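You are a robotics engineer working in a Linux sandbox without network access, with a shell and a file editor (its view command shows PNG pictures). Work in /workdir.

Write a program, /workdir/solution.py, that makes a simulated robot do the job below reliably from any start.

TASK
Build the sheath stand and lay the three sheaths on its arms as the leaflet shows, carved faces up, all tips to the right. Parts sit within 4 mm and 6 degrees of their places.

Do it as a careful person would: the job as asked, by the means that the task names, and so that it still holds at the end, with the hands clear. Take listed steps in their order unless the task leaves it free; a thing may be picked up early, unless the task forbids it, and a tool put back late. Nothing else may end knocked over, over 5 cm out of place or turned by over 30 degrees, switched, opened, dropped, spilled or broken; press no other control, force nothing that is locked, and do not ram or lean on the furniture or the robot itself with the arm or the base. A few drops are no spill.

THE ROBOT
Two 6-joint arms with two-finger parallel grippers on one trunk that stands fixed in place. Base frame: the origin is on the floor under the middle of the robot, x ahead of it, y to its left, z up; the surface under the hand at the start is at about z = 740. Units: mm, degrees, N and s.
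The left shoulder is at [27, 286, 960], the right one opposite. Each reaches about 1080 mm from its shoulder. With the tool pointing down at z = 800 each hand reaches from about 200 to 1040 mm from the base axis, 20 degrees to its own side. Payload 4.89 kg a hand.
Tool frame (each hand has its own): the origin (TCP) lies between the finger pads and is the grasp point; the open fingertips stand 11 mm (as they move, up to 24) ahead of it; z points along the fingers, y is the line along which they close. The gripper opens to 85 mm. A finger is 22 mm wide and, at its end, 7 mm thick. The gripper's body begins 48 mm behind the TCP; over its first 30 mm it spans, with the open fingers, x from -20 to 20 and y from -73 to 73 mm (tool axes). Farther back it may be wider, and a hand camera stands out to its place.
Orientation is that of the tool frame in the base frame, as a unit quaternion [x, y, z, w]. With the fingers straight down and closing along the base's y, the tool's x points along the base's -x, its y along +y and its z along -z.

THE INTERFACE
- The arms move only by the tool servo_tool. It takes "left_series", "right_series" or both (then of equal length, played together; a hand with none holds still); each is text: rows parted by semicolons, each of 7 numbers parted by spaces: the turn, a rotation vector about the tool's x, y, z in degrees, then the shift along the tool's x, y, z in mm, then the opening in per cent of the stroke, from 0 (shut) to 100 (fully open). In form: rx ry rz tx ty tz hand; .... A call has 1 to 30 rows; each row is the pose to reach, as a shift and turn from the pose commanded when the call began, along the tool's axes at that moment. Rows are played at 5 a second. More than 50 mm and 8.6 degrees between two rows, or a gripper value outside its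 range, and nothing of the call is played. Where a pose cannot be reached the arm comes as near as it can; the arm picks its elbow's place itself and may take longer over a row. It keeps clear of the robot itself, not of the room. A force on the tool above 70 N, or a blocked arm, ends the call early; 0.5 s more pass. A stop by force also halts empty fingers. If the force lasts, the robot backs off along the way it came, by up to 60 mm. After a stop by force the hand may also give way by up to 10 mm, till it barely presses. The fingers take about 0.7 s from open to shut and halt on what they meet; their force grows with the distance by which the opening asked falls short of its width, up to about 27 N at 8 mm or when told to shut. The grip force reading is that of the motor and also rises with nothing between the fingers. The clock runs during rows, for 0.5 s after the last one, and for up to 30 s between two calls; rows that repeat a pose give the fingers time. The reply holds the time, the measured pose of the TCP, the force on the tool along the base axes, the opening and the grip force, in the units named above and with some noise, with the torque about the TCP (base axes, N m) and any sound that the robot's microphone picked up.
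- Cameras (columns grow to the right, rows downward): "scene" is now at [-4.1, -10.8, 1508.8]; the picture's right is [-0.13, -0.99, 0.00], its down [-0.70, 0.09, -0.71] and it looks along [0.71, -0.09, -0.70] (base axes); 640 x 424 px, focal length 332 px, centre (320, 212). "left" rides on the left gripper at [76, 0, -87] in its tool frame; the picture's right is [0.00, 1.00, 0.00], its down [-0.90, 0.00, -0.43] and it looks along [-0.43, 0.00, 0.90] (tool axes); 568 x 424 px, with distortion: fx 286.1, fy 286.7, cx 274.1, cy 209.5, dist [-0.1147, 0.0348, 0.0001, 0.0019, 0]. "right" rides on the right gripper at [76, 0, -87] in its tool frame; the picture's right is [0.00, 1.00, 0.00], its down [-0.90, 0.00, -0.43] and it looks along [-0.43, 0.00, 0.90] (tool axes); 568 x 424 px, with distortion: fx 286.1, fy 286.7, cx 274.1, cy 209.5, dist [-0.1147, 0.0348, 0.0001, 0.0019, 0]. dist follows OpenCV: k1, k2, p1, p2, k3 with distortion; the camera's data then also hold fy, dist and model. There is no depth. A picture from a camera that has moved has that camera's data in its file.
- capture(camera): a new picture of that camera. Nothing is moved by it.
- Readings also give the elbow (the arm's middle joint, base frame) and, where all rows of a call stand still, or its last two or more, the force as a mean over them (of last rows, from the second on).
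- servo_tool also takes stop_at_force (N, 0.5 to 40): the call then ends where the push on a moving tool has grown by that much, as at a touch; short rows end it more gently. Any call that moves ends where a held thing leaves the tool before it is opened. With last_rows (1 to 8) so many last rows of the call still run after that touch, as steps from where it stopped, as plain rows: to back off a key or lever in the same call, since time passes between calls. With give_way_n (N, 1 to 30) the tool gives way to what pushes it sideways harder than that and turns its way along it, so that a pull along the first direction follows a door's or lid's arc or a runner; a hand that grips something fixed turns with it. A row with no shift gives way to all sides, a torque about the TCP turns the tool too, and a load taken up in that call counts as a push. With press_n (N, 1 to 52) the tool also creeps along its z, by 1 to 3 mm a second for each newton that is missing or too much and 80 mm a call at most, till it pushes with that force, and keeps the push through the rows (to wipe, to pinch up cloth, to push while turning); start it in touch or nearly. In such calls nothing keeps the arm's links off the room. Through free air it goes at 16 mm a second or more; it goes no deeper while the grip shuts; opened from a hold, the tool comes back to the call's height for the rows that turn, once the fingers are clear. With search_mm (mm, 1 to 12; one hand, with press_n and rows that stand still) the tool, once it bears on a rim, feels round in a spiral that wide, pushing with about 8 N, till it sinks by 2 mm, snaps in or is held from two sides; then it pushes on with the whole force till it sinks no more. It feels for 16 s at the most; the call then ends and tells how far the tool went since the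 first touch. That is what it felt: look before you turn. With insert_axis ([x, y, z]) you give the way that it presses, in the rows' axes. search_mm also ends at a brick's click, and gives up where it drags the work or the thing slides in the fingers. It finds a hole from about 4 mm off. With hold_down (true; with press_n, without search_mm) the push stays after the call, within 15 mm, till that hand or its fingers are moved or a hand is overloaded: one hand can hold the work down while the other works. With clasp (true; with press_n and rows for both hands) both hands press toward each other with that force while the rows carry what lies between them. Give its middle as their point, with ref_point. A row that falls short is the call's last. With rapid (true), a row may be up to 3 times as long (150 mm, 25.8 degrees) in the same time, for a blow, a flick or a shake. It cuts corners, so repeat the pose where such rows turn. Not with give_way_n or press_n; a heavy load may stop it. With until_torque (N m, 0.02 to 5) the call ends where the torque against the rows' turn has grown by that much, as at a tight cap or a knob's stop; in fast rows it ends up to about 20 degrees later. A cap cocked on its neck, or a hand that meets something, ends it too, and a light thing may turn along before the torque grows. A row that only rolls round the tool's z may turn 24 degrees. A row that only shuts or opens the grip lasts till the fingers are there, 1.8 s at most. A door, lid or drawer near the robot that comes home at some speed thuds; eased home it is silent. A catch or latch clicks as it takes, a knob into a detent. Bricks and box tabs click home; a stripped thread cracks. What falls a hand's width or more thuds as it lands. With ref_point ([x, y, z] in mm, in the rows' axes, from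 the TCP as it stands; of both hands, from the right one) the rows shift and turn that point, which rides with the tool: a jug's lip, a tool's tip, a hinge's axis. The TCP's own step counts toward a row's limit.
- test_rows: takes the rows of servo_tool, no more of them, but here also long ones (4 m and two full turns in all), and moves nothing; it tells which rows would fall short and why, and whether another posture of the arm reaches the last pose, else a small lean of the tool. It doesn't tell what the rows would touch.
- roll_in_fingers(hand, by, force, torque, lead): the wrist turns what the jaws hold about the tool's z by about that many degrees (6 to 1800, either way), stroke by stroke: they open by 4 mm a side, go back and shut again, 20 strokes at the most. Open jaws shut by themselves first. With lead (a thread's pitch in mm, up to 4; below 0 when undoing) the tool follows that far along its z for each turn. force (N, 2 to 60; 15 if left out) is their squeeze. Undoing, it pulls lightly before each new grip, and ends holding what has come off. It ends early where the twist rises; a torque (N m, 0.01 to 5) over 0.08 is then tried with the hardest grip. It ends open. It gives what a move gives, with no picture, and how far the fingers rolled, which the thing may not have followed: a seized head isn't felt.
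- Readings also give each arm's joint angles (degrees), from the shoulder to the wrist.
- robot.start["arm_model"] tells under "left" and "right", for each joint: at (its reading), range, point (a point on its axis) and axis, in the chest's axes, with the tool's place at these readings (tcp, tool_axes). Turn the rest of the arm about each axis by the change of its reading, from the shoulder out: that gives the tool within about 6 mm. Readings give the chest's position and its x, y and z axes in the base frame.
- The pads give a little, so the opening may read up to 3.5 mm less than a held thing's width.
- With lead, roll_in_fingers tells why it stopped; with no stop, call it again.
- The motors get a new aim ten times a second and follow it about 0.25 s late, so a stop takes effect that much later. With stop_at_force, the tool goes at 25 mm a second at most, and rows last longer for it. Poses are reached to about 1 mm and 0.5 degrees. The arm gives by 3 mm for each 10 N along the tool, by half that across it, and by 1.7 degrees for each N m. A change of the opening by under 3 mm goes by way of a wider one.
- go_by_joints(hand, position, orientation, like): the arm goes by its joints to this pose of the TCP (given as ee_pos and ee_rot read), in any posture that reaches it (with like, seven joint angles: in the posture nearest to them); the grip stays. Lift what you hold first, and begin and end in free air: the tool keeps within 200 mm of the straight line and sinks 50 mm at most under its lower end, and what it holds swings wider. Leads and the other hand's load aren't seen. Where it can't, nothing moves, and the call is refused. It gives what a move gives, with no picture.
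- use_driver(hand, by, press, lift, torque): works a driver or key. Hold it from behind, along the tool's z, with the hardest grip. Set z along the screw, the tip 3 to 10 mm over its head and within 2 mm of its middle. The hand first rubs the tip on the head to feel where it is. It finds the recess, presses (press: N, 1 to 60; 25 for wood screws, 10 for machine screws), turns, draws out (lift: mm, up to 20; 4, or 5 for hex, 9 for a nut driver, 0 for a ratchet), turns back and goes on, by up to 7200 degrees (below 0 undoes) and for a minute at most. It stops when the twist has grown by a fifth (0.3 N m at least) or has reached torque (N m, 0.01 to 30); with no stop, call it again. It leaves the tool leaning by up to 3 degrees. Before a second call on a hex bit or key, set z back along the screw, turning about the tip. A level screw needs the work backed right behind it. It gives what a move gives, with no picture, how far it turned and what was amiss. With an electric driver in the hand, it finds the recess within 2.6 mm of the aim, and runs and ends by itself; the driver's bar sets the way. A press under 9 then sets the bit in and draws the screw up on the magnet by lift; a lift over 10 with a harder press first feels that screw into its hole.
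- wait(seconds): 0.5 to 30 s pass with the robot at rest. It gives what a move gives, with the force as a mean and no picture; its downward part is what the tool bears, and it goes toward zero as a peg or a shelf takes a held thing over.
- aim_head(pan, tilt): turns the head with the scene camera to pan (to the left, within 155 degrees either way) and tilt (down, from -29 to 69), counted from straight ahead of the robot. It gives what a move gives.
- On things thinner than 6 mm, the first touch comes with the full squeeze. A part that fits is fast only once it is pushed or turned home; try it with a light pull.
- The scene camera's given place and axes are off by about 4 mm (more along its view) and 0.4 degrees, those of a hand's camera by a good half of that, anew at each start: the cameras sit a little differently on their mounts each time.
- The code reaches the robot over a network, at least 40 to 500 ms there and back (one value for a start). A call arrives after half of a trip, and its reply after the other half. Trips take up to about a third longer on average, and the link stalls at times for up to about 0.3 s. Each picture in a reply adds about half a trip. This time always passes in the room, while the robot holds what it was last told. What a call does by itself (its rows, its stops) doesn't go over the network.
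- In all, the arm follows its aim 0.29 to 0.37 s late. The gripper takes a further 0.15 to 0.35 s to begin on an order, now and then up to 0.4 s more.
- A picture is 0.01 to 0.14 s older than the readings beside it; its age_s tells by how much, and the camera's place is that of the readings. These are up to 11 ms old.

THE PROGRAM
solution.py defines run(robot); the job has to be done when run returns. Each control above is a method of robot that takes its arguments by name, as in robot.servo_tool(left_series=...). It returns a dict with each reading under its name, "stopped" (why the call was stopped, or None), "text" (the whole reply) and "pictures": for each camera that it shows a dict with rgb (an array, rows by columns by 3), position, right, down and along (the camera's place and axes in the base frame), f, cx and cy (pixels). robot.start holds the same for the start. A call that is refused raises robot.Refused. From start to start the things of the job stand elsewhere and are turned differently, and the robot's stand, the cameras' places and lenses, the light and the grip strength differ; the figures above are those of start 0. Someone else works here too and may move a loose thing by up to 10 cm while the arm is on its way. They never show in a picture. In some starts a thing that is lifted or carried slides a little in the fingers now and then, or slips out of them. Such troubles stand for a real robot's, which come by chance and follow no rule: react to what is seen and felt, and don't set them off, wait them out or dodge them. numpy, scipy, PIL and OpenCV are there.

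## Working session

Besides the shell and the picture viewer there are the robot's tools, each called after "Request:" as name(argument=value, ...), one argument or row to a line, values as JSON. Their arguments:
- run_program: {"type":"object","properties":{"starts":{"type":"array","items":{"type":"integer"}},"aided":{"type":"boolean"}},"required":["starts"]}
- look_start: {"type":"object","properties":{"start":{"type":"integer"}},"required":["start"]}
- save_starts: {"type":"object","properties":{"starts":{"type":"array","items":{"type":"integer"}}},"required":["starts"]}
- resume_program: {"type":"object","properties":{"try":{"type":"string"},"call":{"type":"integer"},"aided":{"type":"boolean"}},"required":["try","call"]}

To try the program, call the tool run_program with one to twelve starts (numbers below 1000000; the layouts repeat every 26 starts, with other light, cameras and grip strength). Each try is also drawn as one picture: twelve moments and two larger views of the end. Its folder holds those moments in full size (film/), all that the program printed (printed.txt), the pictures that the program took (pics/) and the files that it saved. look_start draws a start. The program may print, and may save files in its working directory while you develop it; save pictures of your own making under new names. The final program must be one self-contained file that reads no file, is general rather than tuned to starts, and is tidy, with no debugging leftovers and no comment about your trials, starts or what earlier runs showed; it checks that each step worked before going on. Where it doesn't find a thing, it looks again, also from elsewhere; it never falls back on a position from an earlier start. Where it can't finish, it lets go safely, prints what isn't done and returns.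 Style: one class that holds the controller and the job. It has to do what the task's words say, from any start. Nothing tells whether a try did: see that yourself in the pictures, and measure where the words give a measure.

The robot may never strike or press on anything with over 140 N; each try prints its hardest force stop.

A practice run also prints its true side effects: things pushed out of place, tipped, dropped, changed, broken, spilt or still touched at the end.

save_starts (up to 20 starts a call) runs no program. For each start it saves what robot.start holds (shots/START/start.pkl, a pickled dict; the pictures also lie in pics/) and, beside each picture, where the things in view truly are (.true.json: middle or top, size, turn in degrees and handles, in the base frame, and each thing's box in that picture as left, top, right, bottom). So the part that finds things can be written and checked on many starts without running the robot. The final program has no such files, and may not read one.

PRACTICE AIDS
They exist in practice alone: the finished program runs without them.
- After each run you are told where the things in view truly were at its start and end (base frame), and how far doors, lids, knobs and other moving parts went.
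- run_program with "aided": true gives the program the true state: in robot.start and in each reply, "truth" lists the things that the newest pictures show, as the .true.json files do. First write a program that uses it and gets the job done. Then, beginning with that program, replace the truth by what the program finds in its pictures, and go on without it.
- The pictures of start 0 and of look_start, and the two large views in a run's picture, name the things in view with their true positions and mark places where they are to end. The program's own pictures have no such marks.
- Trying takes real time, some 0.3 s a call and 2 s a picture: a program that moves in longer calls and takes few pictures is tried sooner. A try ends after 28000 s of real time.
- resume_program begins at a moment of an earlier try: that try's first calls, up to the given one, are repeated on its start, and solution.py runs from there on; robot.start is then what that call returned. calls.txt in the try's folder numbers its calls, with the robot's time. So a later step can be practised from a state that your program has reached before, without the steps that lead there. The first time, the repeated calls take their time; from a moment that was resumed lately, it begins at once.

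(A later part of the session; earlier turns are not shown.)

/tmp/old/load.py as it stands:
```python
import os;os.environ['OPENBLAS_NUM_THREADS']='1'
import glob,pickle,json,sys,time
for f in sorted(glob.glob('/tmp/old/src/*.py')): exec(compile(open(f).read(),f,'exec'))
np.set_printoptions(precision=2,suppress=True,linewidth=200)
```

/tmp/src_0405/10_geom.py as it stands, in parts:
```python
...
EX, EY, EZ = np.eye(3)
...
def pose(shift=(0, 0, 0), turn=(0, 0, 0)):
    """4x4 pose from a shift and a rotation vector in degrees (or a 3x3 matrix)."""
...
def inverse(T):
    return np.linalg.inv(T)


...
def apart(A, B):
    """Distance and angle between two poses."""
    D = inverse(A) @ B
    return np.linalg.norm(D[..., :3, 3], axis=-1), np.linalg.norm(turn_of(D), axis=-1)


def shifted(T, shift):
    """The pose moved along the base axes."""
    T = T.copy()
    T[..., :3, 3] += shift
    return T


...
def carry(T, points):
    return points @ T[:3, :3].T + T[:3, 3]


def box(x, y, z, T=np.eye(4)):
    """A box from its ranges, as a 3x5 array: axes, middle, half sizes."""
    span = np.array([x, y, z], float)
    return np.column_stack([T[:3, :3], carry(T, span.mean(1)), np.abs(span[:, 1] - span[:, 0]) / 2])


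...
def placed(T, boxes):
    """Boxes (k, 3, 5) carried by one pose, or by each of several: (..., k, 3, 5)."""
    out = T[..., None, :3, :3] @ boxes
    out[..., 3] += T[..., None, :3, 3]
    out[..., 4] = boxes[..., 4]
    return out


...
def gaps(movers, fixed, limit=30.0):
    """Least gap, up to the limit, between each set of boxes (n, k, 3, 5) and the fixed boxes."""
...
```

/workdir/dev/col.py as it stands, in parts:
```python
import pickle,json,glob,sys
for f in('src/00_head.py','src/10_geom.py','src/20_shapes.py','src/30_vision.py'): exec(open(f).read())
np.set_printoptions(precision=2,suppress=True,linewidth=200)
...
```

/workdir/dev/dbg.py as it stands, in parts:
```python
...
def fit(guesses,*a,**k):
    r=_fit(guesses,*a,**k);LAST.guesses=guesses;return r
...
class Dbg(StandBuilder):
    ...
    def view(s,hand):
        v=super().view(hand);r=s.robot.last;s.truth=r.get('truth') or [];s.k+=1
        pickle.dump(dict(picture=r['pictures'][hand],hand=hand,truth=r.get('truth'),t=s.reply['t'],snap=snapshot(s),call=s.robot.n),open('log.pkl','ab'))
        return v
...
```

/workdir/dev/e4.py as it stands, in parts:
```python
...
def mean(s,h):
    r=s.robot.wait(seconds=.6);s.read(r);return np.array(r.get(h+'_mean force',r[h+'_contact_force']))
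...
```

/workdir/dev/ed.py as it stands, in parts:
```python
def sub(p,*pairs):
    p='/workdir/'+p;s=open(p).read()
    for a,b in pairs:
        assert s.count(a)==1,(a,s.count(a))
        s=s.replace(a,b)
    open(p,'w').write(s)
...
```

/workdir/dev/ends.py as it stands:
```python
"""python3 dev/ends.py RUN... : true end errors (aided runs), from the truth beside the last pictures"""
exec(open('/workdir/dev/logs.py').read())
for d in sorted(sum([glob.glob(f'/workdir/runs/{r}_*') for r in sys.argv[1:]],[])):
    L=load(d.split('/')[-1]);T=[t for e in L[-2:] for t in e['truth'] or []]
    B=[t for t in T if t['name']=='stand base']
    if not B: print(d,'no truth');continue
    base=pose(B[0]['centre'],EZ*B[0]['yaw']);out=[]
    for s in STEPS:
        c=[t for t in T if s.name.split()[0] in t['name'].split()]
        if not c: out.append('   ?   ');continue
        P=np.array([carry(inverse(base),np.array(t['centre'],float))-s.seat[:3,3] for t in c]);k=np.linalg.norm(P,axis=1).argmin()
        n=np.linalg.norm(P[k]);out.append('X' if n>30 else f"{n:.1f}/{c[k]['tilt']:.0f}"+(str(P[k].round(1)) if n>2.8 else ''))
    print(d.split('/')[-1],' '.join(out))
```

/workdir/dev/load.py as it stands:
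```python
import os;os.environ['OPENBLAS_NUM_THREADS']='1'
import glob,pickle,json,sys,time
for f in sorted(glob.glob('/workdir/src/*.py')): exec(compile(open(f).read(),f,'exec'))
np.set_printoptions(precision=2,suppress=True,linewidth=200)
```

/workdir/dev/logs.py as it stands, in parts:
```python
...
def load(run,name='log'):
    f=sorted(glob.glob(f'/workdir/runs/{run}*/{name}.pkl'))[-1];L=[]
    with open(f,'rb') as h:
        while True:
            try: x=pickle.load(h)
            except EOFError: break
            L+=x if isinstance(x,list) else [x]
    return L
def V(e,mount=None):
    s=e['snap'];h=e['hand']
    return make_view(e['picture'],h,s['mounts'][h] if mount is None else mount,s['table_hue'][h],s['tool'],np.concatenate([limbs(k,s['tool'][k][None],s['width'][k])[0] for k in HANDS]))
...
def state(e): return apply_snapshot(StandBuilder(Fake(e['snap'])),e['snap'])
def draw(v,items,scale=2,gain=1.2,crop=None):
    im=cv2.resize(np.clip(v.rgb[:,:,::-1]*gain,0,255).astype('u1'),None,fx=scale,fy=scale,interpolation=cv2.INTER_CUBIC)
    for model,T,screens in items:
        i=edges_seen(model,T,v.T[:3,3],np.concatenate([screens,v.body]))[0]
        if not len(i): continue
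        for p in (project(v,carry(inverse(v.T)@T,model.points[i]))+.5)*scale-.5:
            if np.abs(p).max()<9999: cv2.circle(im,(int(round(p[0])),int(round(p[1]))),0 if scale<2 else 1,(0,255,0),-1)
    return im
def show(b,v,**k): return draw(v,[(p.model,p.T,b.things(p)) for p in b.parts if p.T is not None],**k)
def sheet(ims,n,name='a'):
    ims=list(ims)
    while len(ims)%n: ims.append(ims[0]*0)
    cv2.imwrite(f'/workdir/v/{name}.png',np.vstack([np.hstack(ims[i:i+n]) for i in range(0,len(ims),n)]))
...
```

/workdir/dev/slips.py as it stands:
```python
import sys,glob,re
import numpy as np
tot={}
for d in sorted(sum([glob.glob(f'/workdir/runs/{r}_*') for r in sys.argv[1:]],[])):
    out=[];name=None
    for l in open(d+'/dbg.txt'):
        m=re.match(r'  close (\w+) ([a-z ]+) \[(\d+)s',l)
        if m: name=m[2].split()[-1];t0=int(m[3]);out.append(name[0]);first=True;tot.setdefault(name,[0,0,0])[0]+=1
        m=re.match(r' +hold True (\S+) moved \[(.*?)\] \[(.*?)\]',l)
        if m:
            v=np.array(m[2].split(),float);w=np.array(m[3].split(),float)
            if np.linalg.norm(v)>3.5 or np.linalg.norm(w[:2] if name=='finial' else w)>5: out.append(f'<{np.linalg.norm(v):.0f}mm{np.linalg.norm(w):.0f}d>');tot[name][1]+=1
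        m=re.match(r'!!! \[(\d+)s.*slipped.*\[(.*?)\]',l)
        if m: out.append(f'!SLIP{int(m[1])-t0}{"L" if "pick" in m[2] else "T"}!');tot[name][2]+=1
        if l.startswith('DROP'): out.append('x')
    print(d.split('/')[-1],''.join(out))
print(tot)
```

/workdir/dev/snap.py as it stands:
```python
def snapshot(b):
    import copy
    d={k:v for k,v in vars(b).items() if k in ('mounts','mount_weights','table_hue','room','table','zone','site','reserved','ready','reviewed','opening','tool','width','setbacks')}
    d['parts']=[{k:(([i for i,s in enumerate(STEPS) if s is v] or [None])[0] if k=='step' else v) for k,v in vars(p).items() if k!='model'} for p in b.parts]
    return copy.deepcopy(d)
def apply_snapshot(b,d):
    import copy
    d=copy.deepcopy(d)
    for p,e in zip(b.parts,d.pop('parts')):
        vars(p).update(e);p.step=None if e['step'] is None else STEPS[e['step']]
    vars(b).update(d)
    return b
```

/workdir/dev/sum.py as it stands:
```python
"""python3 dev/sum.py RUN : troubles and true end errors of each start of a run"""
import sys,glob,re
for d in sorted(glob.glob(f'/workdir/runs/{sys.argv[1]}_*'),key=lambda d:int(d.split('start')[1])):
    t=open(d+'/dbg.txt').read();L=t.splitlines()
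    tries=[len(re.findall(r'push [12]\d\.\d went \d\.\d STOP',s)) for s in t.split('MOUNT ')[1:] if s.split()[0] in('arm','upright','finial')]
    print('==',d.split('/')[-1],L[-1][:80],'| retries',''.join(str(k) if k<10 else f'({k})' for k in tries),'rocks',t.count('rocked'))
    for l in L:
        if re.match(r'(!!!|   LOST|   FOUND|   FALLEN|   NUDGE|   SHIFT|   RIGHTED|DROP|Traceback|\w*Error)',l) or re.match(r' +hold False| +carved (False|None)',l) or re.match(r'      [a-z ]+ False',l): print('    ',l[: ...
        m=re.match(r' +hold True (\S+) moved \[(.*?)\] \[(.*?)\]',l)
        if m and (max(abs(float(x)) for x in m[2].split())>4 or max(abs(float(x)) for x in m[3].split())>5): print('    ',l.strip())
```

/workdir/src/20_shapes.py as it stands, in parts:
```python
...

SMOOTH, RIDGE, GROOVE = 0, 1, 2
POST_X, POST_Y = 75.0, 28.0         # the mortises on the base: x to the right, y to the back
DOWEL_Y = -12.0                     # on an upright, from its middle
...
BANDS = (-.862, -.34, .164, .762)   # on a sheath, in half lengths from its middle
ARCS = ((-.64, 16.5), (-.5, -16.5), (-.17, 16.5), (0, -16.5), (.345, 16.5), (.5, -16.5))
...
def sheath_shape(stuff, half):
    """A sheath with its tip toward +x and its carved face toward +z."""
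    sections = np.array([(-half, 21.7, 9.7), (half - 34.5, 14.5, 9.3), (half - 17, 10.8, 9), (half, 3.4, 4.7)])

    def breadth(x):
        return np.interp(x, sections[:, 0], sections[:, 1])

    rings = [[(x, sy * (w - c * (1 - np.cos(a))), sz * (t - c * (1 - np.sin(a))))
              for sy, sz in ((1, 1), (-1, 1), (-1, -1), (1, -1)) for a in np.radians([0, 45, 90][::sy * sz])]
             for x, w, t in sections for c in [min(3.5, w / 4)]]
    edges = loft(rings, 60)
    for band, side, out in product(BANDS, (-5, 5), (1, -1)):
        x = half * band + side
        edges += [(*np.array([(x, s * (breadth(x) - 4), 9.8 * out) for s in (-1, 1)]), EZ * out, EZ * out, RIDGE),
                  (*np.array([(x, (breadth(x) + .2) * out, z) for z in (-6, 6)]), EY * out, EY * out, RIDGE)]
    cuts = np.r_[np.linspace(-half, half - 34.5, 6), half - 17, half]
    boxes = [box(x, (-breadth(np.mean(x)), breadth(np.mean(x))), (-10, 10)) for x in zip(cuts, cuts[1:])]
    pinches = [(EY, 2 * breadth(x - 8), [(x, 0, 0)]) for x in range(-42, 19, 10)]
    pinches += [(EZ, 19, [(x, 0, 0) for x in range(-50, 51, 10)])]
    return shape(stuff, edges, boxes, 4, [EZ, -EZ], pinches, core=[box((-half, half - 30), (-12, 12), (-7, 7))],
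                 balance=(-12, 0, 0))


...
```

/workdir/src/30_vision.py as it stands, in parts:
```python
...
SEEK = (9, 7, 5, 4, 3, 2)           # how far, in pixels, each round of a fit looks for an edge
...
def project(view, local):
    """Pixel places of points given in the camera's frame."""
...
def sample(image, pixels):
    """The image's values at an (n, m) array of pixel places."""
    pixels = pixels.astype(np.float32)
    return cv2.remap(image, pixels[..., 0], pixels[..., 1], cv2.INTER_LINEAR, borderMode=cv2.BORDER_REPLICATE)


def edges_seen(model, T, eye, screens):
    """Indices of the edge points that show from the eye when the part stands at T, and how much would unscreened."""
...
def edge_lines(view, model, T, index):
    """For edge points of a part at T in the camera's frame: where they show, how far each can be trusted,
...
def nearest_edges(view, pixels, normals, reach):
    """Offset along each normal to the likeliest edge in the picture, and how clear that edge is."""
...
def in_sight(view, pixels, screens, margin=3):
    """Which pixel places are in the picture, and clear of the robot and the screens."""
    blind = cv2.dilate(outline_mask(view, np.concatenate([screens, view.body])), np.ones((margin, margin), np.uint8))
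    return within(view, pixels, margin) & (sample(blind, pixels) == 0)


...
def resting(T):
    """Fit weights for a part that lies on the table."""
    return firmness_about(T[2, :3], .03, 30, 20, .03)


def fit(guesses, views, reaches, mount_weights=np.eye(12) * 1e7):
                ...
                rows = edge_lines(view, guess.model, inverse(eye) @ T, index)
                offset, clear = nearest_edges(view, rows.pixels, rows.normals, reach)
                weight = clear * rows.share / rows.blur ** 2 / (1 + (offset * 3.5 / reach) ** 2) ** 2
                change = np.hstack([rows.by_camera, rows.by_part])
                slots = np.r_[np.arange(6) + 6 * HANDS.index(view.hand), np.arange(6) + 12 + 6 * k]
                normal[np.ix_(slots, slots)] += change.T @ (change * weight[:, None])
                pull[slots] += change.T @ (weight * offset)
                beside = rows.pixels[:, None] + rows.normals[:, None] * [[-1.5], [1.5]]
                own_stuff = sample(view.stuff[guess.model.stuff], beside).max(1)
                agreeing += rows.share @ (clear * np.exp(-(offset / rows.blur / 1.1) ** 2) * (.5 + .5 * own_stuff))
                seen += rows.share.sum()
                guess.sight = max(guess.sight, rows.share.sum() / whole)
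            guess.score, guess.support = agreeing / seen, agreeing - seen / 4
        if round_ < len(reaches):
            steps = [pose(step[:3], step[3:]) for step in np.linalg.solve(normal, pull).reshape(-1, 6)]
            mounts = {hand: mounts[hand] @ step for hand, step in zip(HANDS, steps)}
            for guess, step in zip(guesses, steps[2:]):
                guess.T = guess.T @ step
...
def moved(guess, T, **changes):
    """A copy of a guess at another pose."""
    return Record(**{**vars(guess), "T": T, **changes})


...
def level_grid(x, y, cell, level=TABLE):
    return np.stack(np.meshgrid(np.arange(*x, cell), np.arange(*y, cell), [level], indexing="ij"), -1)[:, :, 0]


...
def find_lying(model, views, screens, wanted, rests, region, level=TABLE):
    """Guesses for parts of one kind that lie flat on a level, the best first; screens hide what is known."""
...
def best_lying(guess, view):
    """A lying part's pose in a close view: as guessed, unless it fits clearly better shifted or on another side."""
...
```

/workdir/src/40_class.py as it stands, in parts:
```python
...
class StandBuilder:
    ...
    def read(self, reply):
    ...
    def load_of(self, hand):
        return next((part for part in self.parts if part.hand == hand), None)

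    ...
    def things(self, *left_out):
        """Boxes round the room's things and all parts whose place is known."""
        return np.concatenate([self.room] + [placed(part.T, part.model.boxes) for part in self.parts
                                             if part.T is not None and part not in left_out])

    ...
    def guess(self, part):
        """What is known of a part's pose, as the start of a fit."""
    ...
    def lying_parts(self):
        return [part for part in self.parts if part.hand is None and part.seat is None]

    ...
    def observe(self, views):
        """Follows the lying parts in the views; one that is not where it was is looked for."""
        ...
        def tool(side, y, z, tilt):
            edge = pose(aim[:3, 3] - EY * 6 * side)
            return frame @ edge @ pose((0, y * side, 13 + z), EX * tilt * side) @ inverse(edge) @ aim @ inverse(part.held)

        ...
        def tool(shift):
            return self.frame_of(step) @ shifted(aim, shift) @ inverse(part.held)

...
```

```bash
cd /workdir; python3 dev/ends.py 024; python3 dev/sum.py 024 150; python3 dev/slips.py 024 | tail -1
```

```text
024_start130 0.0/0 1.0/0 0.3/0 1.9/2 2.0/2 2.1/2 2.0/2 1.6/2 2.0/2 1.0/0 1.4/0 1.3/2 1.3/2 1.3/2
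024_start131 0.8/0 0.7/0 0.7/0 2.1/2 1.7/2 1.7/2 1.8/2 2.1/2 1.8/2 0.7/0 1.1/0 2.0/2 1.4/2 1.0/2
024_start132 1.2/0 0.4/0 0.4/0 2.1/2 2.0/2 2.1/2 2.1/2 2.1/2 2.1/2 1.1/0 1.0/0 0.7/2 1.3/2 2.1/2
024_start133 0.6/0 0.8/0 0.8/0 2.1/2 1.8/2 1.6/2 1.8/2 1.6/2 1.8/2 0.8/0 0.5/0 1.7/2 1.9/2 1.0/2
024_start135 0.7/0 0.5/0 0.4/0 2.2/2 1.8/2 2.2/2 1.8/2 1.7/2 1.8/2 0.5/0 0.8/0 2.0/2 0.9/2 0.9/2
024_start136 0.6/0 0.6/0 0.4/0 1.8/2 2.3/2 1.8/2 2.0/2 1.8/2 2.5/2 0.8/0 0.5/0 2.0/2 1.7/2 1.0/2
024_start137 0.9/0 0.6/0 0.8/0 1.9/2 2.7/2 1.9/2 2.3/2 1.9/2 1.8/2 0.8/0 1.1/0 1.9/2 2.2/2 1.4/2
024_start138 0.0/0 1.0/0 0.3/0 1.9/2 1.9/2 1.6/2 2.1/2 1.6/2 2.1/2 1.0/0 0.3/0 2.2/178 0.8/2 1.3/2
024_start139 0.6/0 0.6/0 0.8/0 1.7/2 1.8/2 2.0/2 2.3/2 1.9/2 2.3/2 0.5/0 0.5/0 1.4/2 1.0/2 1.4/2
024_start140 0.0/0 1.0/0 0.9/0 2.3/2 2.3/2 2.1/2 2.1/2 2.1/2 2.3/2 0.3/0 1.0/0 2.2/2 1.6/2 1.3/2
024_start146 1.0/0 0.0/0 0.3/0 1.9/2 2.1/2 1.9/2 2.3/2 1.9/2 2.1/2 0.3/0 0.3/0 1.3/2 1.3/2 1.3/2
024_start151 0.6/0 0.4/0 0.9/0 1.9/2 1.9/2 1.9/2 1.9/2 1.6/2 1.9/2 0.9/0 0.4/0 1.0/2 1.0/2 1.0/2
== 024_start130 END [1172s c509 v143 cpu441] [] | retries 002000001000 rocks 1
        RIGHTED True 95.0 105.1 0.42 [640.58  35.27 745.  ]
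     hold True 0.65 moved [-0.25 -2.27  1.95] [ 5.97 -0.02  0.02]
        LOST upright [181s c68 v21 cpu126] 0.86/1.0 0.79/1.0
     !!! [181s c68 v21 cpu126] the upright slipped out of the fingers ['advance', 'mount', 'mount', 'fetch', 'hand_over', 'travel', 'follow', 'servo'] 0.86
        FOUND [202s c81 v25 cpu135] (array([756.33, 170.07, 750.01]), array([1., 0., 0.])) 0.76/1.0
        LOST upright [216s c83 v26 cpu139] 0.04/1.0 0.69/0.5 0.61/1.0
     hold True 0.69 moved [0.1  1.35 2.31] [ 5.32 -0.01 -0.  ]
        LOST arm [468s c207 v57 cpu207] 0.81/0.5 0.82/1.0 0.69/1.0 0.04/1.0 0.81/1.0 0.60/0.3
        LOST arm [611s c276 v78 cpu243] 0.77/1.0 0.73/1.0
     !!! [611s c276 v78 cpu243] the arm slipped out of the fingers ['advance', 'mount', 'mount', 'bring', 'travel', 'follow', 'servo'] 0.77/1.0 0.73/1.0
        FOUND [628s c288 v82 cpu251] (array([ 659.86, -236.94,  745.  ]), array([-1.,  0., -0.])) 0.72/1.0
== 024_start131 END [1403s c552 v147 cpu589] [] | retries 20311002006 rocks 2
     hold True 0.40 moved [ 0.   -0.47 -9.89] [ 0.04 -0.    0.  ]
     !!! [904s c369 v101 cpu400] the finial had to be laid down for another grip ['advance', 'mount', 'mount'] 0.82/0.5 0.49/1.0 0.77/0.7
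          hold False 0.33 moved [0. 0. 0.] [0. 0. 0.]
     !!! [1056s c439 v117 cpu478] the dark sheath is not seen in the right hand ['advance', 'mount', 'mount', 'fetch', 'hand_over'] 0.16/0.6 0.10/0.9 0.13/
== 024_start132 END [877s c386 v120 cpu318] [] | retries 0000010000 rocks 1
== 024_start133 END [1091s c428 v130 cpu464] [] | retries 01001000000 rocks 1
        LOST dark sheath [370s c154 v45 cpu170] 0.78/0.4 0.67/0.3 0.78/1.0 0.66/1.0 0.69/1.0 0.34/0.6
     !!! [370s c154 v45 cpu171] the dark sheath is not where it was ['advance', 'mount', 'mount', 'fetch', 'pick', 'take'] 0.78/0.4 0.67/0.3 0.78/1.0 0.66/
        FALLEN lump 4173 [ 809.26 -420.86  763.22] [(np.float64(0.65), array([ 815.39, -431.63,  750.54]), array([ 0.01,  0.02, -1.  ]))]
        FOUND [396s c166 v49 cpu220] (array([ 815.62, -431.53,  750.  ]), array([ 0.,  0., -1.])) 0.57/1.0 0.65/1.0 0.65/1.0 0.51/1.0 0.59/1.0 0.65/1.0
== 024_start135 END [1072s c416 v126 cpu380] [] | retries 0000100000 rocks 1
== 024_start136 END [1107s c465 v146 cpu413] [] | retries 0004000000 rocks 1
     hold True 0.52 moved [ 0.01 -0.14  0.57] [8.1 0.  0. ]
        LOST pale sheath [790s c347 v111 cpu287] 0.55/0.8 0.30/0.7
     !!! [790s c347 v111 cpu290] the pale sheath is not where it was ['advance', 'mount', 'mount', 'fetch', 'pick', 'take'] 0.03/0.3 0.05/0.4 0.05/0.4
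        FALLEN lump 3072 [ 840.74 -232.24  759.02] [(np.float64(0.68), array([ 830.74, -237.42,  750.32]), array([ 0.01,  0.01, -1.  ]))]
        FOUND [815s c359 v115 cpu331] (array([ 831.07, -237.33,  750.  ]), array([0., 0., 1.])) 0.64/1.0 0.67/1.0 0.66/1.0 0.51/1.0 0.59/1.0 0.66/1.0
== 024_start137 END [1174s c434 v131 cpu512] [] | retries 00002010000 rocks 1
          hold False 0.33 moved [ 0. -0.  0.] [ 0. -0.  0.]
     !!! [307s c108 v33 cpu176] the rail is not seen where it should be ['advance', 'mount', 'mount', 'bring', 'insert', 'align', 'align'] 0.73/0.3 0.66/1.
        LOST finial [763s c291 v91 cpu353] 0.64/1.0 0.64/1.0
     !!! [763s c291 v91 cpu353] the finial slipped out of the fingers ['advance', 'mount', 'mount', 'fetch', 'pick', 'follow', 'servo'] 0.64/1.0 0.64/1.0
        FALLEN lump 142 [880.07 309.52 755.17] [(np.float64(0.58), array([880.21, 309.26, 753.68]), array([0.01, 0.03, 1.  ]))]
        FOUND [786s c304 v95 cpu387] (array([879.84, 309.41, 754.5 ]), array([-0., -0.,  1.])) 0.14/0.6 0.13/0.6 0.13/0.4 0.15/0.4 0.13/0.4 0.16/0.6
== 024_start138 END [1078s c486 v137 cpu410] [] | retries 0011020200 rocks 1
        RIGHTED True 141.1 148.5 0.48 [648.83 103.05 745.  ]
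          carved False
          carved False
     hold True 0.52 moved [9.34 0.08 0.33] [0.03 0.02 0.15]
== 024_start139 END [1099s c426 v133 cpu383] [] | retries 0000000000 rocks 1
        RIGHTED True 155.3 176.0 0.49 [692.21  75.18 745.  ]
        RIGHTED True 102.5 131.8 0.44 [705.5   21.85 745.  ]
        RIGHTED False 111.9 133.8 0.4 [731.41 -26.3  745.  ]
     hold True 0.77 moved [ 0.08  6.08 -1.77] [-2.85 -0.02  0.02]
== 024_start140 END [1244s c580 v153 cpu443] [] | retries 9000000000 rocks 6
        RIGHTED True 83.3 96.0 0.43 [692.46 -33.25 745.  ]
        LOST arm [76s c29 v11 cpu103] 0.70/0.9 0.70/1.0 0.80/0.9 0.65/0.6 0.72/1.0 0.26/0.7
     hold True 0.64 moved [-2.93 -0.03 -6.24] [ 0.08 -0.49 -0.12]
     hold True 0.87 moved [-0.17 -0.    0.79] [ 0.02  5.63 -0.02]
     !!! [510s c261 v54 cpu187] the rail does not go in ['advance', 'mount', 'mount', 'bring', 'insert'] 0.81/0.5 0.78/0.9 0.72/0.6
        LOST pale sheath [993s c490 v128 cpu332] 0.73/0.8 0.32/0.7
     !!! [993s c490 v128 cpu335] the pale sheath is not where it was ['advance', 'mount', 'mount', 'fetch', 'pick', 'take'] 
        FALLEN lump 2635 [ 733.23 -235.45  757.23] [(np.float64(0.7), array([ 745.19, -237.78,  749.64]), array([ 0.  ,  0.01, -1.  ]))]
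        FOUND [1018s c502 v132 cpu372] (array([ 745.07, -237.65,  750.  ]), array([ 0., -0., -1.])) 0.70/1.0 0.70/1.0 0.70/1.0 0.51/1.0 0.56/1.0 0.70/1.0
== 024_start146 END [1312s c466 v139 cpu582] [] | retries 0010201000 rocks 1
        LOST arm [73s c24 v9 cpu99] 0.69/1.0 0.53/1.0
     !!! [73s c24 v9 cpu99] the arm slipped out of the fingers ['advance', 'prepare_site', 'put_aside', 'set_down', 'set_down', 'travel', 'follow', 'servo'
        FOUND [98s c38 v13 cpu110] (array([649.85,  18.25, 751.5 ]), array([0., 0., 1.])) 0.75/1.0
     hold True 0.44 moved [  0.11  -4.03 -15.8 ] [11.24  0.02 -0.15]
     hold True 0.49 moved [ -0.06   5.73 -17.17] [-7.44 -0.01 -0.06]
     hold True 0.41 moved [-7.94  0.06 -5.07] [0.02 5.82 0.17]
== 024_start151 END [1099s c428 v131 cpu537] [] | retries 00000000100 rocks 1
        LOST arm [397s c167 v49 cpu180] 0.83/0.4 0.77/0.8 0.25/1.0 0.78/1.0
     !!! [397s c167 v49 cpu184] the arm is not where it was ['advance', 'mount', 'mount', 'fetch', 'pick', 'take'] 0.23/1.0 0.20/1.0 0.18/1.0 0.19/1.0
        FALLEN lump 233 [667.46  63.9  753.27] [(np.float64(0.55), array([669.48,  56.33, 747.17]), array([1.  , 0.01, 0.05]))]
        FALLEN lump 162 [ 853.84 -106.59  764.75] [(np.float64(0.34), array([857.96, -98.89, 757.71]), array([-0.99, -0.01,  0.1 ]))]
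        FALLEN lump 14 [ 666.33 -118.98  760.71] [(np.float64(0.18), array([ 643.4 , -136.51,  765.01]), array([-0.89, -0.04, -0.45]))]
        FOUND [429s c180 v53 cpu286] (array([669.36,  62.37, 751.5 ]), array([-0.,  0.,  1.])) 0.10/1.0 0.09/1.0 0.09/1.0 0.11/1.0 0.10/1.0 0.11/1.0
{'arm': [91, 5, 2], 'base': [11, 0, 0], 'upright': [40, 2, 1], 'rail': [18, 2, 0], 'finial': [27, 2, 1], 'sheath': [72, 3, 0]}
```

```bash
cd /workdir; grep -n -A22 "MOUNT dark" runs/024_start138/dbg.txt | cut -c1-190; cat > dev/t.py <<'E'
exec(open('/workdir/dev/logs.py').read())
import re
def ratio(view, model, T, screens):
    half = model.half[0]
    grid = level_grid((20 - half, .7 * half), (-12, 12.1), .5, 9.7)
    x, y = grid[..., 0], grid[..., 1]
    pixels = project(view, carry(inverse(view.T) @ T, grid))
    grey = cv2.GaussianBlur(np.log(sample(view.rgb, pixels).sum(2) + 30.0), (0, 0), 1.6)
    marks = np.abs(cv2.Sobel(grey, -1, 0, 2))
    wood = in_sight(view, pixels, screens, 9) & (np.min([np.abs(x - half * band) for band in BANDS], 0) > 10)
    off = np.min([np.abs(np.hypot(x - half * along, y - across) - 15.2) for along, across in ARCS], 0)
    arcs, plain = marks[wood & (off < 1.5) & (np.abs(y) > 3)], marks[wood & (off > 3.5)]
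    return arcs.mean() / plain.mean(), len(arcs), len(plain),sample(view.rgb,pixels),off,wood
ims=[]
for d in sorted(glob.glob('runs/024_*')+glob.glob('runs/023_*')):
    f=d+'/dbg.txt' if os.path.exists(d+'/dbg.txt') else d+'/printed.txt'
    t=open(f).read();L=load(d[5:]);out=[]
    for m in re.finditer(r'carved (\w+)\n  close (\w+) (\w+ sheath) \[\d+s c\d+ v(\d+)',t):
        e=L[int(m[4])-1];b=state(e);v=V(e);p=[p for p in b.parts if p.name==m[3]][0]
        b.observe([v]);T=best_lying(b.guess(p),v);T=T@pose(turn=EX*180*(T[2,2]<0))
        r=ratio(v,p.model,T,b.things(p));out.append(f'{m[3][0]} {r[0]:.2f} {r[1]}')
        pickle.dump((d[5:],int(m[4])-1,m[3],T),open('/tmp/carv.pkl','ab'))
        if d.endswith('138') and m[3][0]=='d': ims+=[cv2.resize(np.clip(v.rgb[:,:,::-1]*1.5,0,255).astype('u1'),None,fx=1.5,fy=1.5),show(b,v,scale=1.5)]
    print(d[5:],out,flush=True)
sheet(ims,2)
E
rm -f /tmp/carv.pkl; python3 dev/t.py
```

```text
215:MOUNT dark sheath [  0.  -26.   74.2] [775s c371 v107 cpu299]
216-     carved False
217-     carved False
218-  close right dark sheath [791s c375 v109 cpu313] grip [-22.     0.   -14.41] [0. 0. 1.] [0. 1. 0.] 0.55/0.8 0.15/0.7
219-        truth-mine [-5.1  -8.24  0.  ] tilt 0
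220-     width 38.3 want 36.9 F [0.2, 0.5, -0.7]
221-     hold True 0.52 moved [9.34 0.08 0.33] [0.03 0.02 0.15]
222-  close left dark sheath [821s c385 v111 cpu323] grip [ 40.   -12.36   0.  ] [0. 1. 0.] [0. 0. 1.] 0.52/0.7 0.32/0.6
223-        truth-mine [ 0.85 -0.1  -0.28] tilt 63
224-     width 20.1 want 19.0 F [1.1, -1.1, 0.8]
225-     hold True 0.58 moved [ 0.73  0.31 -0.05] [-0.04 -0.23  0.05]
226-   align [860s c398 v113 cpu337] 0.63/0.7 0.82/0.6 0.68/0.4 part [ -1.53 -64.38  30.36] [-18.26  -0.51   0.38]
227-        truth-mine [ 0.25 -0.25 -0.68] tilt 162
228-     push 5.4 went 4.0 STOP F [-0.2, 0.2, -0.4]
229-     hold True 0.56 moved [ 0.19 -0.25 -0.01] [-0.01 -0.02 -0.05]
230-   align [874s c406 v115 cpu342] 0.56/0.5 0.85/0.5 0.73/0.3 part [0.17 4.99 5.14] [-17.7    0.03   0.33]
231-        truth-mine [-0.31  0.19  0.64] tilt 162
232-   inspect [883s c410 v117 cpu344] 0.55/0.6 0.25/0.7
233-      dark sheath True [ 0.71 -0.81  0.11  0.71 -1.28  0.3 ] [ 2.07 -0.15 -0.48]
234-        truth-mine [-0.13  0.3  -0.44] tilt 178 true off seat [ 2.  -1.  -0.2] dyaw 0.0
235-MOUNT red sheath [  0.  -26.  129.2] [883s c410 v117 cpu344]
236-     carved True
237-  close right red sheath [898s c413 v118 cpu355] grip [-24.82   0.    15.98] [ 0.17  0.   -0.98] [0. 1. 0.] 0.76/0.9 0.12/1.0
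023_start108 ['d 5.80 1642', 'r 7.58 1473', 'p 8.38 1324']
023_start115 ['d 8.02 1521', 'r 5.82 1473', 'p 11.90 1324']
023_start116 ['d 4.49 1642', 'r 5.54 1473', 'p 15.32 1324']
023_start117 ['d 7.93 1579', 'r 6.66 1473', 'p 5.28 1324']
023_start118 ['d 8.85 1642', 'r 9.45 1473', 'p 4.30 1324']
023_start119 ['d 8.22 1550', 'r 8.48 1473', 'p 12.58 1324']
023_start121 ['d 5.50 1642', 'r 9.10 1473', 'p 11.39 1324']
023_start122 ['d 4.24 1642', 'r 8.12 1473', 'p 10.61 1324']
023_start123 ['d 5.26 1642', 'r 5.75 1473', 'p 7.13 1324']
023_start124 ['d 6.88 1527', 'r 8.98 1473', 'p 4.70 1324']
023_start127 []
023_start128 ['d 6.79 1512', 'r 7.42 1449', 'p 10.58 1324']
024_start130 ['d 8.91 1559', 'r 8.15 1473', 'p 8.19 1324']
024_start131 ['d 6.62 1642', 'r 9.87 1473', 'p 9.61 1324']
024_start132 ['d 4.60 1642', 'r 8.59 1473', 'p 8.88 1324']
024_start133 ['d 5.31 1642', 'r 5.73 1473', 'p 9.19 1324']
024_start135 ['d 8.43 1613', 'r 9.68 1473', 'p 10.96 1324']
024_start136 ['d 7.13 1569', 'r 4.01 1473', 'p 9.07 1324']
024_start137 ['d 4.48 1642', 'r 7.94 1332', 'p 10.10 1324']
024_start138 ['d 0.38 1579', 'r 4.12 1473', 'p 10.89 1324']
024_start139 ['d 4.97 1642', 'r 4.13 1473', 'p 8.29 1324']
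024_start140 ['d 9.62 1581', 'r 9.49 1473', 'p 5.02 1324']
024_start146 ['d 5.32 1642', 'r 9.64 1344', 'p 16.57 1324']
024_start151 ['d 8.18 1610', 'r 8.66 1473', 'p 12.07 1324']
```

View /workdir/v/a.png

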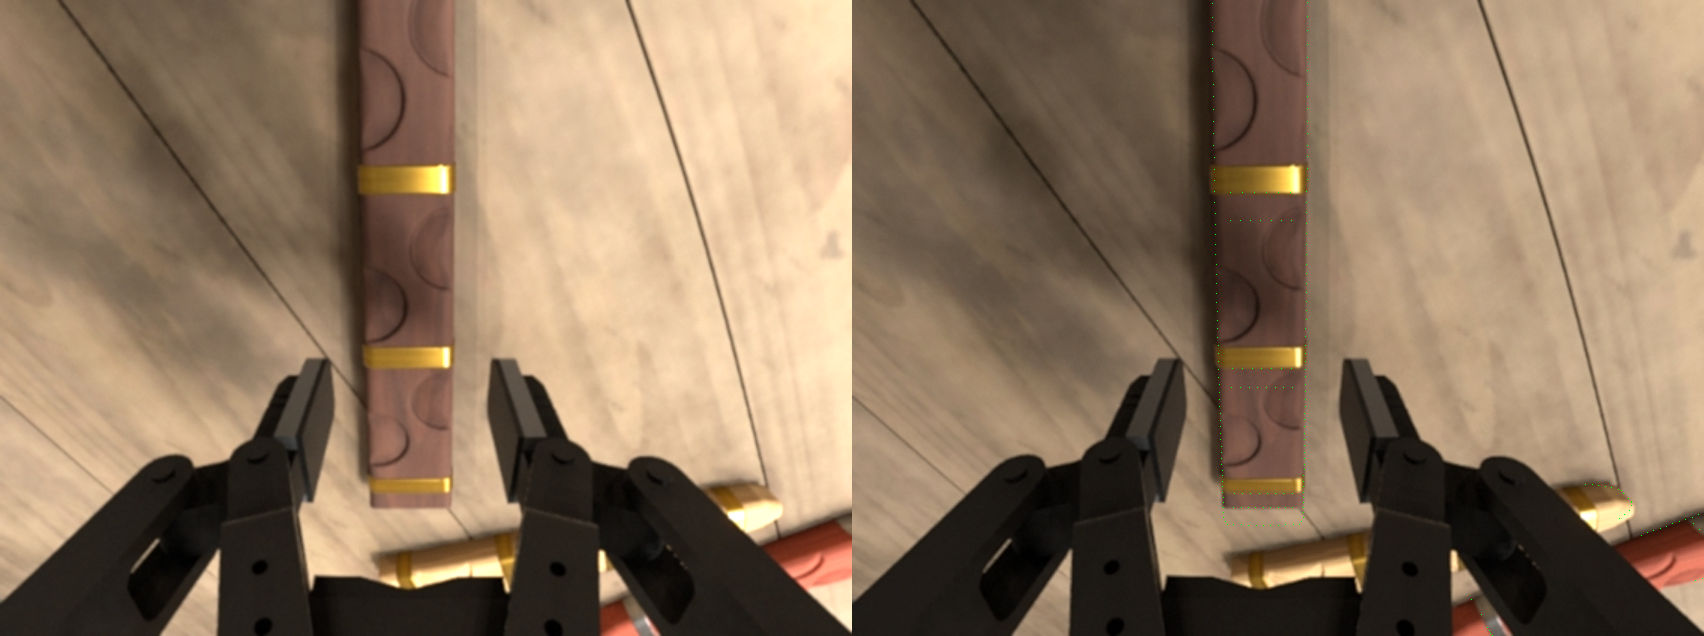

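```bash
cd /workdir; cat > dev/t.py <<'E'
exec(open('/workdir/dev/logs.py').read())
import re
out=[]
for d in sorted(sum([glob.glob(f'runs/{r}*') for r in sys.argv[2:]],[])):
    f=d+'/dbg.txt' if os.path.exists(d+'/dbg.txt') else d+'/printed.txt'
    L=load(d[5:])
    for k,e in enumerate(L):
        if k<8 or not e['truth']: continue
        b=state(e);h=e['hand']
        if b.load_of('left') or b.load_of('right') or b.opening[h]>84: continue
        tip=carry(b.tool[h],EZ*66)
        c=[p for p in b.lying_parts() if p.T is not None and gaps(box((-6,6),(-6,6),(-6,6),pose(tip))[None,None],placed(p.T,p.model.boxes))[0]<1]
        if not c: continue
        p=c[0];T=[t for t in e['truth'] if p.name.split()[0] in t['name'].split() and np.linalg.norm(p.T[:3,3]-t['centre'])<22]
        if not T: continue
        t=T[0];v=V(e);g=b.guess(p);model=p.model;(x,y)=g.T[:2,3];reach=model.half.max()+40
        others=find_lying(model,[v],g.screens,1,model.rests,((x-reach,x+reach),(y-reach,y+reach)))
        starts=[]
        for T in [g.T]+[o.T for o in others if apart(o.T,g.T)[1]>20]:
            along=T[:3,model.half.argmax()]*(1,1,0)
            starts+=[shifted(T,along*a+np.cross(EZ,along)*b_) for a in range(-12,13,6) for b_ in (-2,2)]
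        R=[moved(g,T,firm=resting(T)) for T in starts];e0=np.linalg.norm(g.T[:3,3]-t['centre']);T0=g.T
        fit([g,*R],[v],SEEK)
        out.append((d[5:],k,p.name,e0,np.array([(r.score,r.support,np.linalg.norm(r.T[:3,3]-t['centre']),apart(r.T,T0)[1],r.sight) for r in [g,*R]])))
pickle.dump(out,open(f'/tmp/bl{sys.argv[1]}.pkl','wb'))
E
timeout 570 python3 dev/t.py a 024_start13 & timeout 570 python3 dev/t.py b 024_start14 024_start15 017_start2 017_start33 017_start34 017_start36 017_start4; wait
cat > /tmp/a.py <<'E'
import pickle,glob,numpy as np
np.set_printoptions(precision=2,suppress=True,linewidth=200)
O=sum([pickle.load(open(f,'rb')) for f in glob.glob('/tmp/bl?.pkl')],[]);print(len(O))
for r,k,n,e0,A in O:
    i=A[:,0].argmax();j=A[:,1].argmax()
    if max(A[0,2],A[i,2],A[j,2])>2.6 or max(A[i,3],A[j,3])>20 and n!='finial': print(r[4:],k,n,round(e0,1),'own',A[0,:3],'score',A[i,:4],'support',A[j,:4] if j!=i else '=')
E
python3 /tmp/a.py
```

```text
226
start130 26 upright 18.6 own [ 0.64 72.2  19.4 ] score [  0.87 103.14   1.25   0.36] support =
start130 123 red sheath 1.5 own [ 0.72 78.95  0.36] score [  0.72  79.05   0.35 180.  ] support =
start131 134 pale sheath 1.2 own [ 0.71 76.71  0.59] score [  0.71  77.09   0.58 180.  ] support =
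start133 101 dark sheath 0.2 own [ 0.64 65.99  0.4 ] score [  0.65  67.33   0.63 180.  ] support =
start135 97 dark sheath 1.0 own [ 0.56 50.82  0.68] score [ 0.59 53.13 10.28  0.15] support =
start135 106 red sheath 0.6 own [ 0.73 82.71  0.98] score [  0.74  83.2    0.97 180.  ] support =
start135 115 pale sheath 1.5 own [ 0.68 70.99  1.83] score [  0.68  72.51   1.8  180.  ] support =
start136 110 dark sheath 0.5 own [ 0.55 51.86  0.41] score [ 0.56 54.5  10.17  0.21] support =
start136 115 dark sheath 0.4 own [ 0.53 48.99  0.36] score [  0.56  54.23  10.25 180.  ] support =
start136 133 pale sheath 0.2 own [ 0.68 73.29  0.65] score [  0.69  74.42   0.68 180.  ] support =
start137 120 pale sheath 0.9 own [ 0.67 70.65  1.  ] score [  0.68  71.93   0.83 180.  ] support =
start138 32 rail 0.9 own [ 0.87 76.65  0.72] score [  0.87  76.71   0.72 179.98] support =
start138 107 dark sheath 0.9 own [ 0.49 42.63  0.75] score [ 0.6  58.77  9.65  0.01] support =
start138 108 dark sheath 9.6 own [ 0.55 52.19  9.69] score [ 0.55 52.29  9.69  0.01] support =
start139 39 rail 1.0 own [ 0.81 74.25  0.26] score [  0.82  75.35   0.56 179.84] support =
start139 102 dark sheath 0.5 own [ 0.6  69.6   0.56] score [  0.62  73.03   0.34 180.  ] support =
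start29 10 finial 1.1 own [ 0.53 19.72  1.77] score [  0.54  18.65   4.95 115.45] support [ 0.53 19.72  1.77  0.4 ]
start33 123 pale sheath 1.1 own [ 0.68 71.64  1.34] score [  0.71  76.18   1.66 180.  ] support =
start34 17 upright 1.5 own [ 0.88 93.2   1.61] score [  0.88  93.23   1.6  180.  ] support =
start34 108 dark sheath 0.4 own [ 0.55 52.34  0.55] score [ 0.61 60.94 10.6   0.12] support =
start34 126 pale sheath 1.6 own [ 0.68 68.69  0.51] score [  0.68  68.76   0.5  180.  ] support =
start36 96 dark sheath 1.0 own [ 0.57 55.49  0.92] score [ 0.59 58.65  1.36  0.14] support [ 0.58 59.61 11.23  0.23]
start42 49 rail 0.1 own [ 0.86 91.42  0.65] score [  0.88  61.39  81.99 179.93] support [ 0.86 91.5   0.66  0.05]
start42 64 arm 12.9 own [ 0.66 46.64 12.12] score [ 0.8  62.98  1.04  0.12] support =
start47 104 red sheath 1.0 own [ 0.75 84.51  0.7 ] score [  0.75  84.94   0.7  180.  ] support =
start47 113 pale sheath 0.7 own [ 0.67 70.77  0.53] score [  0.68  70.93   0.65 180.  ] support =
start140 30 upright 0.9 own [ 0.72 87.8   0.86] score [ 0.77 32.18 35.74 90.  ] support [ 0.75 93.21  2.46  0.05]
start140 118 dark sheath 4.3 own [ 0.34 15.    3.36] score [ 0.58 58.05  0.84  0.87] support =
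start146 34 upright 1.9 own [  0.79 100.21   1.77] score [  0.79 101.14   2.74   0.01] support =
```

```bash
cd /workdir; cat > dev/t.py <<'E'
exec(open('/workdir/dev/logs.py').read())
O=sum([pickle.load(open(f,'rb')) for f in glob.glob('/tmp/bl?.pkl')],[])
res={};ims=[]
for r,k,n,e0,A in O:
    if 'sheath' not in n or A[0,2]>2 or not r.startswith('024'): continue
    e=load(r)[k];b=state(e);v=V(e);p=[p for p in b.parts if p.name==n][0];g=b.guess(p)
    if g.T[2,2]<0: g.T=g.T@pose(turn=EX*180)
    fit([g],[v],SEEK);m=p.model
    i=edges_seen(m,g.T,v.T[:3,3],np.concatenate([g.screens,v.body]))[0]
    rows=edge_lines(v,m,inverse(v.T)@g.T,i);off,clear=nearest_edges(v,rows.pixels,rows.normals,4)
    P=m.points[i];beside = rows.pixels[:, None] + rows.normals[:, None] * [[-1.5], [1.5]];own=sample(v.stuff[m.stuff],beside).max(1)
    for j in np.nonzero(rows.share>0)[0]:
        if abs(m.along[i[j],1])>.9 and P[j,2]>9: res.setdefault((n,round(P[j,0])),[]).append((off[j]/rows.by_part[j,0],clear[j],own[j],abs(off[j]/rows.blur[j])))
        elif abs(m.along[i[j],0])>.9: res.setdefault((n,999),[]).append((off[j]/rows.by_part[j,1]*np.sign(P[j,1]),clear[j],own[j],abs(off[j]/rows.blur[j])))
    if r.endswith(('138','136')) and n[0]=='d' and len(ims)<2: ims.append(draw(v,[(m,g.T,g.screens)],scale=3,gain=1.5)[:,550:1100])
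for k in sorted(res): print(k,len(res[k]),np.median(res[k],0),np.percentile(np.array(res[k])[:,0],(20,80)))
sheet(ims,2)
E
python3 dev/t.py
```

```text
('dark sheath', -145) 45 [3.03 1.   0.06 1.71] [2.17 3.87]
('dark sheath', -130) 108 [0.61 1.   0.81 0.54] [0.36 0.81]
('dark sheath', -120) 104 [0.29 1.   0.   0.46] [-0.05  0.82]
('dark sheath', -54) 104 [-0.05  1.    0.14  0.16] [-0.34  0.05]
('dark sheath', -44) 91 [0.06 1.   0.1  0.16] [-0.11  0.29]
('dark sheath', 19) 91 [-0.58  1.    0.    0.64] [-1.   -0.12]
('dark sheath', 29) 78 [-0.73  1.    0.93  0.89] [-1.2  -0.35]
('dark sheath', 105) 30 [-0.3   1.    0.01  0.56] [-1.13  1.09]
('dark sheath', 115) 25 [-0.93  1.    0.83  0.48] [-1.02 -0.09]
('dark sheath', 999) 1628 [0.02 0.99 0.93 0.29] [-0.29  0.35]
('pale sheath', -120) 99 [2.49 1.   0.28 2.24] [2.09 3.13]
('pale sheath', -108) 117 [0.1  1.   0.9  0.11] [-0.01  0.24]
('pale sheath', -98) 104 [0.01 1.   0.82 0.35] [-0.46  0.33]
('pale sheath', -46) 104 [-0.02  0.99  0.87  0.17] [-0.19  0.2 ]
('pale sheath', -36) 91 [-0.21  1.    0.84  0.43] [-0.66  0.13]
('pale sheath', 15) 78 [-0.24  1.    0.85  0.52] [-0.59  0.21]
('pale sheath', 25) 78 [-0.57  0.99  0.92  0.76] [-1.15 -0.25]
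('pale sheath', 86) 56 [0.38 1.   0.92 0.59] [-0.02  0.65]
('pale sheath', 96) 8 [0.38 1.   0.93 0.21] [0.3  0.47]
('pale sheath', 999) 1388 [0.1  1.   0.86 0.25] [-0.18  0.29]
('red sheath', -132) 90 [2.78 1.   0.   2.23] [2.18 3.12]
('red sheath', -119) 117 [0.09 1.   0.98 0.18] [-0.13  0.26]
('red sheath', -109) 104 [0.52 1.   0.52 0.67] [0.09 1.04]
('red sheath', -50) 104 [-0.21  1.    0.83  0.23] [-0.36 -0.08]
('red sheath', -40) 91 [0.11 1.   0.78 0.19] [0.03 0.43]
('red sheath', 17) 91 [-0.16  1.    0.34  0.31] [-0.55  0.1 ]
('red sheath', 27) 78 [-0.82  1.    1.    0.93] [-0.99 -0.23]
('red sheath', 96) 20 [-0.21  1.    0.44  0.33] [-0.98  0.3 ]
('red sheath', 106) 16 [-0.16  1.    0.99  0.3 ] [-0.27  0.9 ]
('red sheath', 999) 1523 [0.02 1.   1.   0.18] [-0.16  0.2 ]
```

View /workdir/v/a.png

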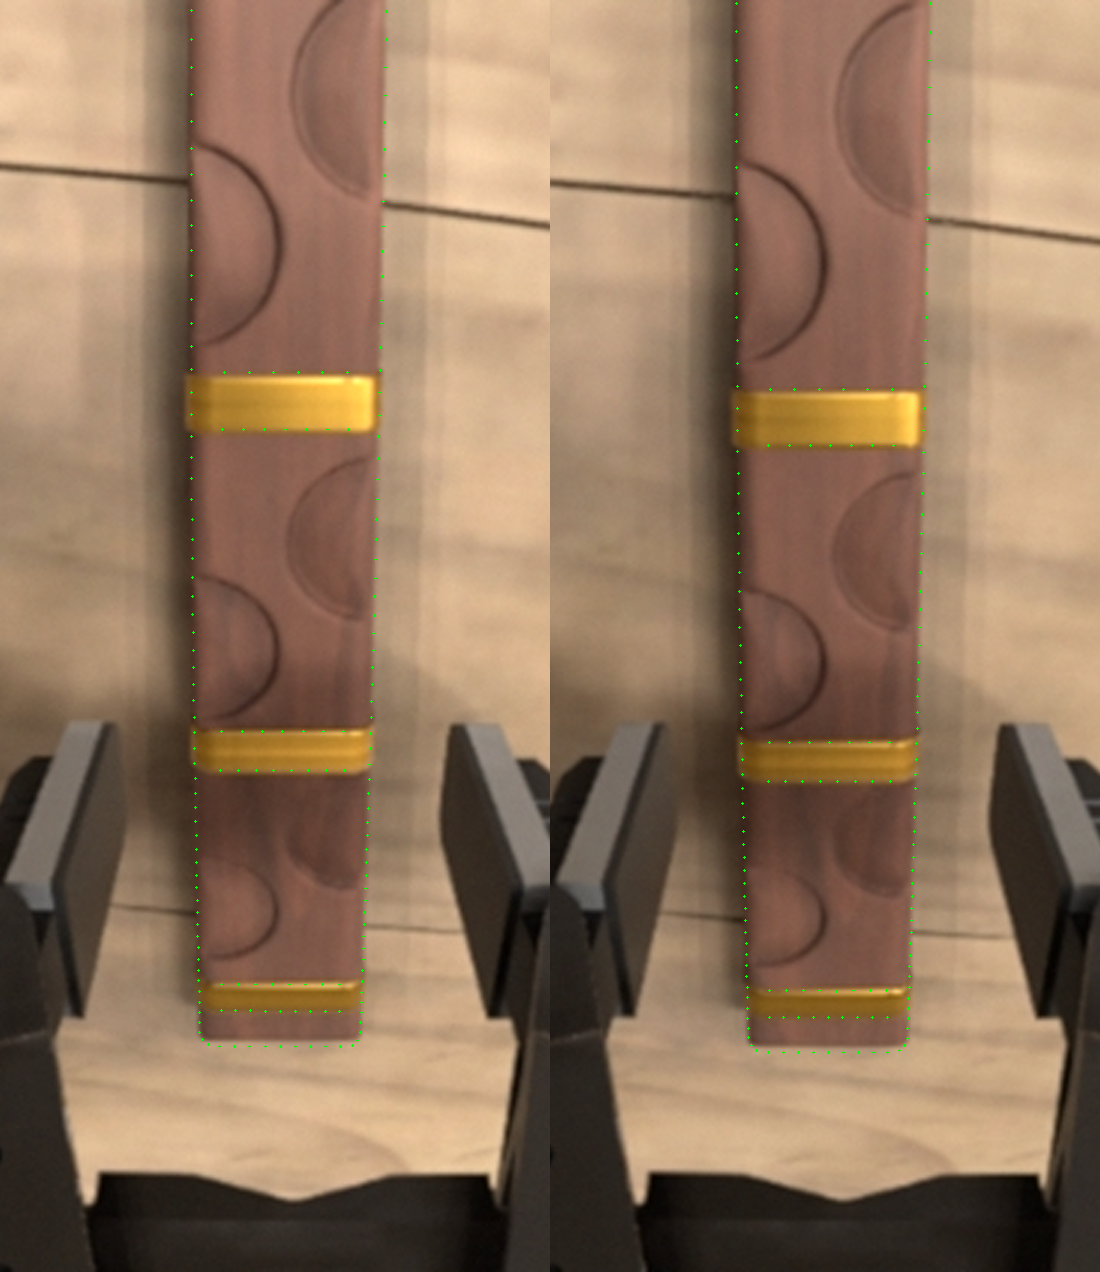

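```bash
cd /workdir; python3 - <<'E'
exec(open('/workdir/dev/ed.py').read())
S='src/20_shapes.py';V='src/30_vision.py'
sub(S,("SMOOTH, RIDGE, GROOVE = 0, 1, 2\n","SMOOTH, RIDGE, GROOVE, INLAY = range(4)\n"),
("""    sections = np.array([(-half, 21.7, 9.7), (half - 34.5, 14.5, 9.3), (half - 17, 10.8, 9), (half, 3.4, 4.7)])
""","""    sections = np.array([(-half, 18.2, 6.2), (1 - half, 20.7, 8.7), (3.5 - half, 21.6, 9.7),
                         (half - 34.5, 14.5, 9.3), (half - 17, 10.8, 9), (half, 3.4, 4.7)])
"""),("EZ * out, EZ * out, RIDGE)","EZ * out, EZ * out, INLAY)"),("EY * out, EY * out, RIDGE)","EY * out, EY * out, INLAY)"))
sub(V,("""                own_stuff = sample(view.stuff[guess.model.stuff], beside).max(1)
""","""                own_stuff = np.maximum(sample(view.stuff[guess.model.stuff], beside).max(1),
                                       guess.model.sharpness[index] == INLAY)
"""))
E
cat > dev/t.py <<'E'
exec(open('/workdir/dev/logs.py').read())
O=sum([pickle.load(open(f,'rb')) for f in glob.glob('/tmp/bl?.pkl')],[])
res={};D={}
for r,k,n,e0,A in O:
    if 'sheath' not in n or A[0,2]>2: continue
    e=load(r)[k];b=state(e);v=V(e);p=[p for p in b.parts if p.name==n][0];g=b.guess(p)
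    if g.T[2,2]<0: g.T=g.T@pose(turn=EX*180)
    fit([g],[v],SEEK);m=p.model
    R=[moved(g,g.T@pose(EX*s)) for s in (-10,10)];fit(R,[v],(3,3,2,2));D.setdefault(n,[]).append([g.score]+[g.score-x.score for x in R])
    i=edges_seen(m,g.T,v.T[:3,3],np.concatenate([g.screens,v.body]))[0]
    rows=edge_lines(v,m,inverse(v.T)@g.T,i);off,clear=nearest_edges(v,rows.pixels,rows.normals,4)
    P=m.points[i]
    for j in np.nonzero(rows.share>0)[0]:
        if abs(m.along[i[j],1])>.9 and P[j,2]>5 and P[j,0]<5-m.half[0]: res.setdefault((n,round(P[j,0])),[]).append(off[j]/rows.by_part[j,0])
for k in sorted(res): print(k,len(res[k]),np.percentile(res[k],(20,50,80)))
for n in D: print(n,len(D[n]),np.percentile(D[n],(0,10,50),axis=0).T)
E
python3 dev/t.py
```

```text
('dark sheath', -144) 95 [0.59 1.14 1.62]
('dark sheath', -142) 4 [1.56 1.72 2.  ]
('pale sheath', -119) 178 [0.64 1.02 1.37]
('red sheath', -132) 192 [0.58 0.96 1.32]
('red sheath', -129) 6 [-0.4   0.47  0.67]
dark sheath 20 [[ 0.48  0.59  0.67]
 [-0.09  0.    0.13]
 [ 0.07  0.09  0.13]]
red sheath 22 [[0.76 0.77 0.79]
 [0.07 0.1  0.15]
 [0.05 0.11 0.17]]
pale sheath 20 [[0.64 0.72 0.76]
 [0.17 0.2  0.23]
 [0.09 0.1  0.14]]
```

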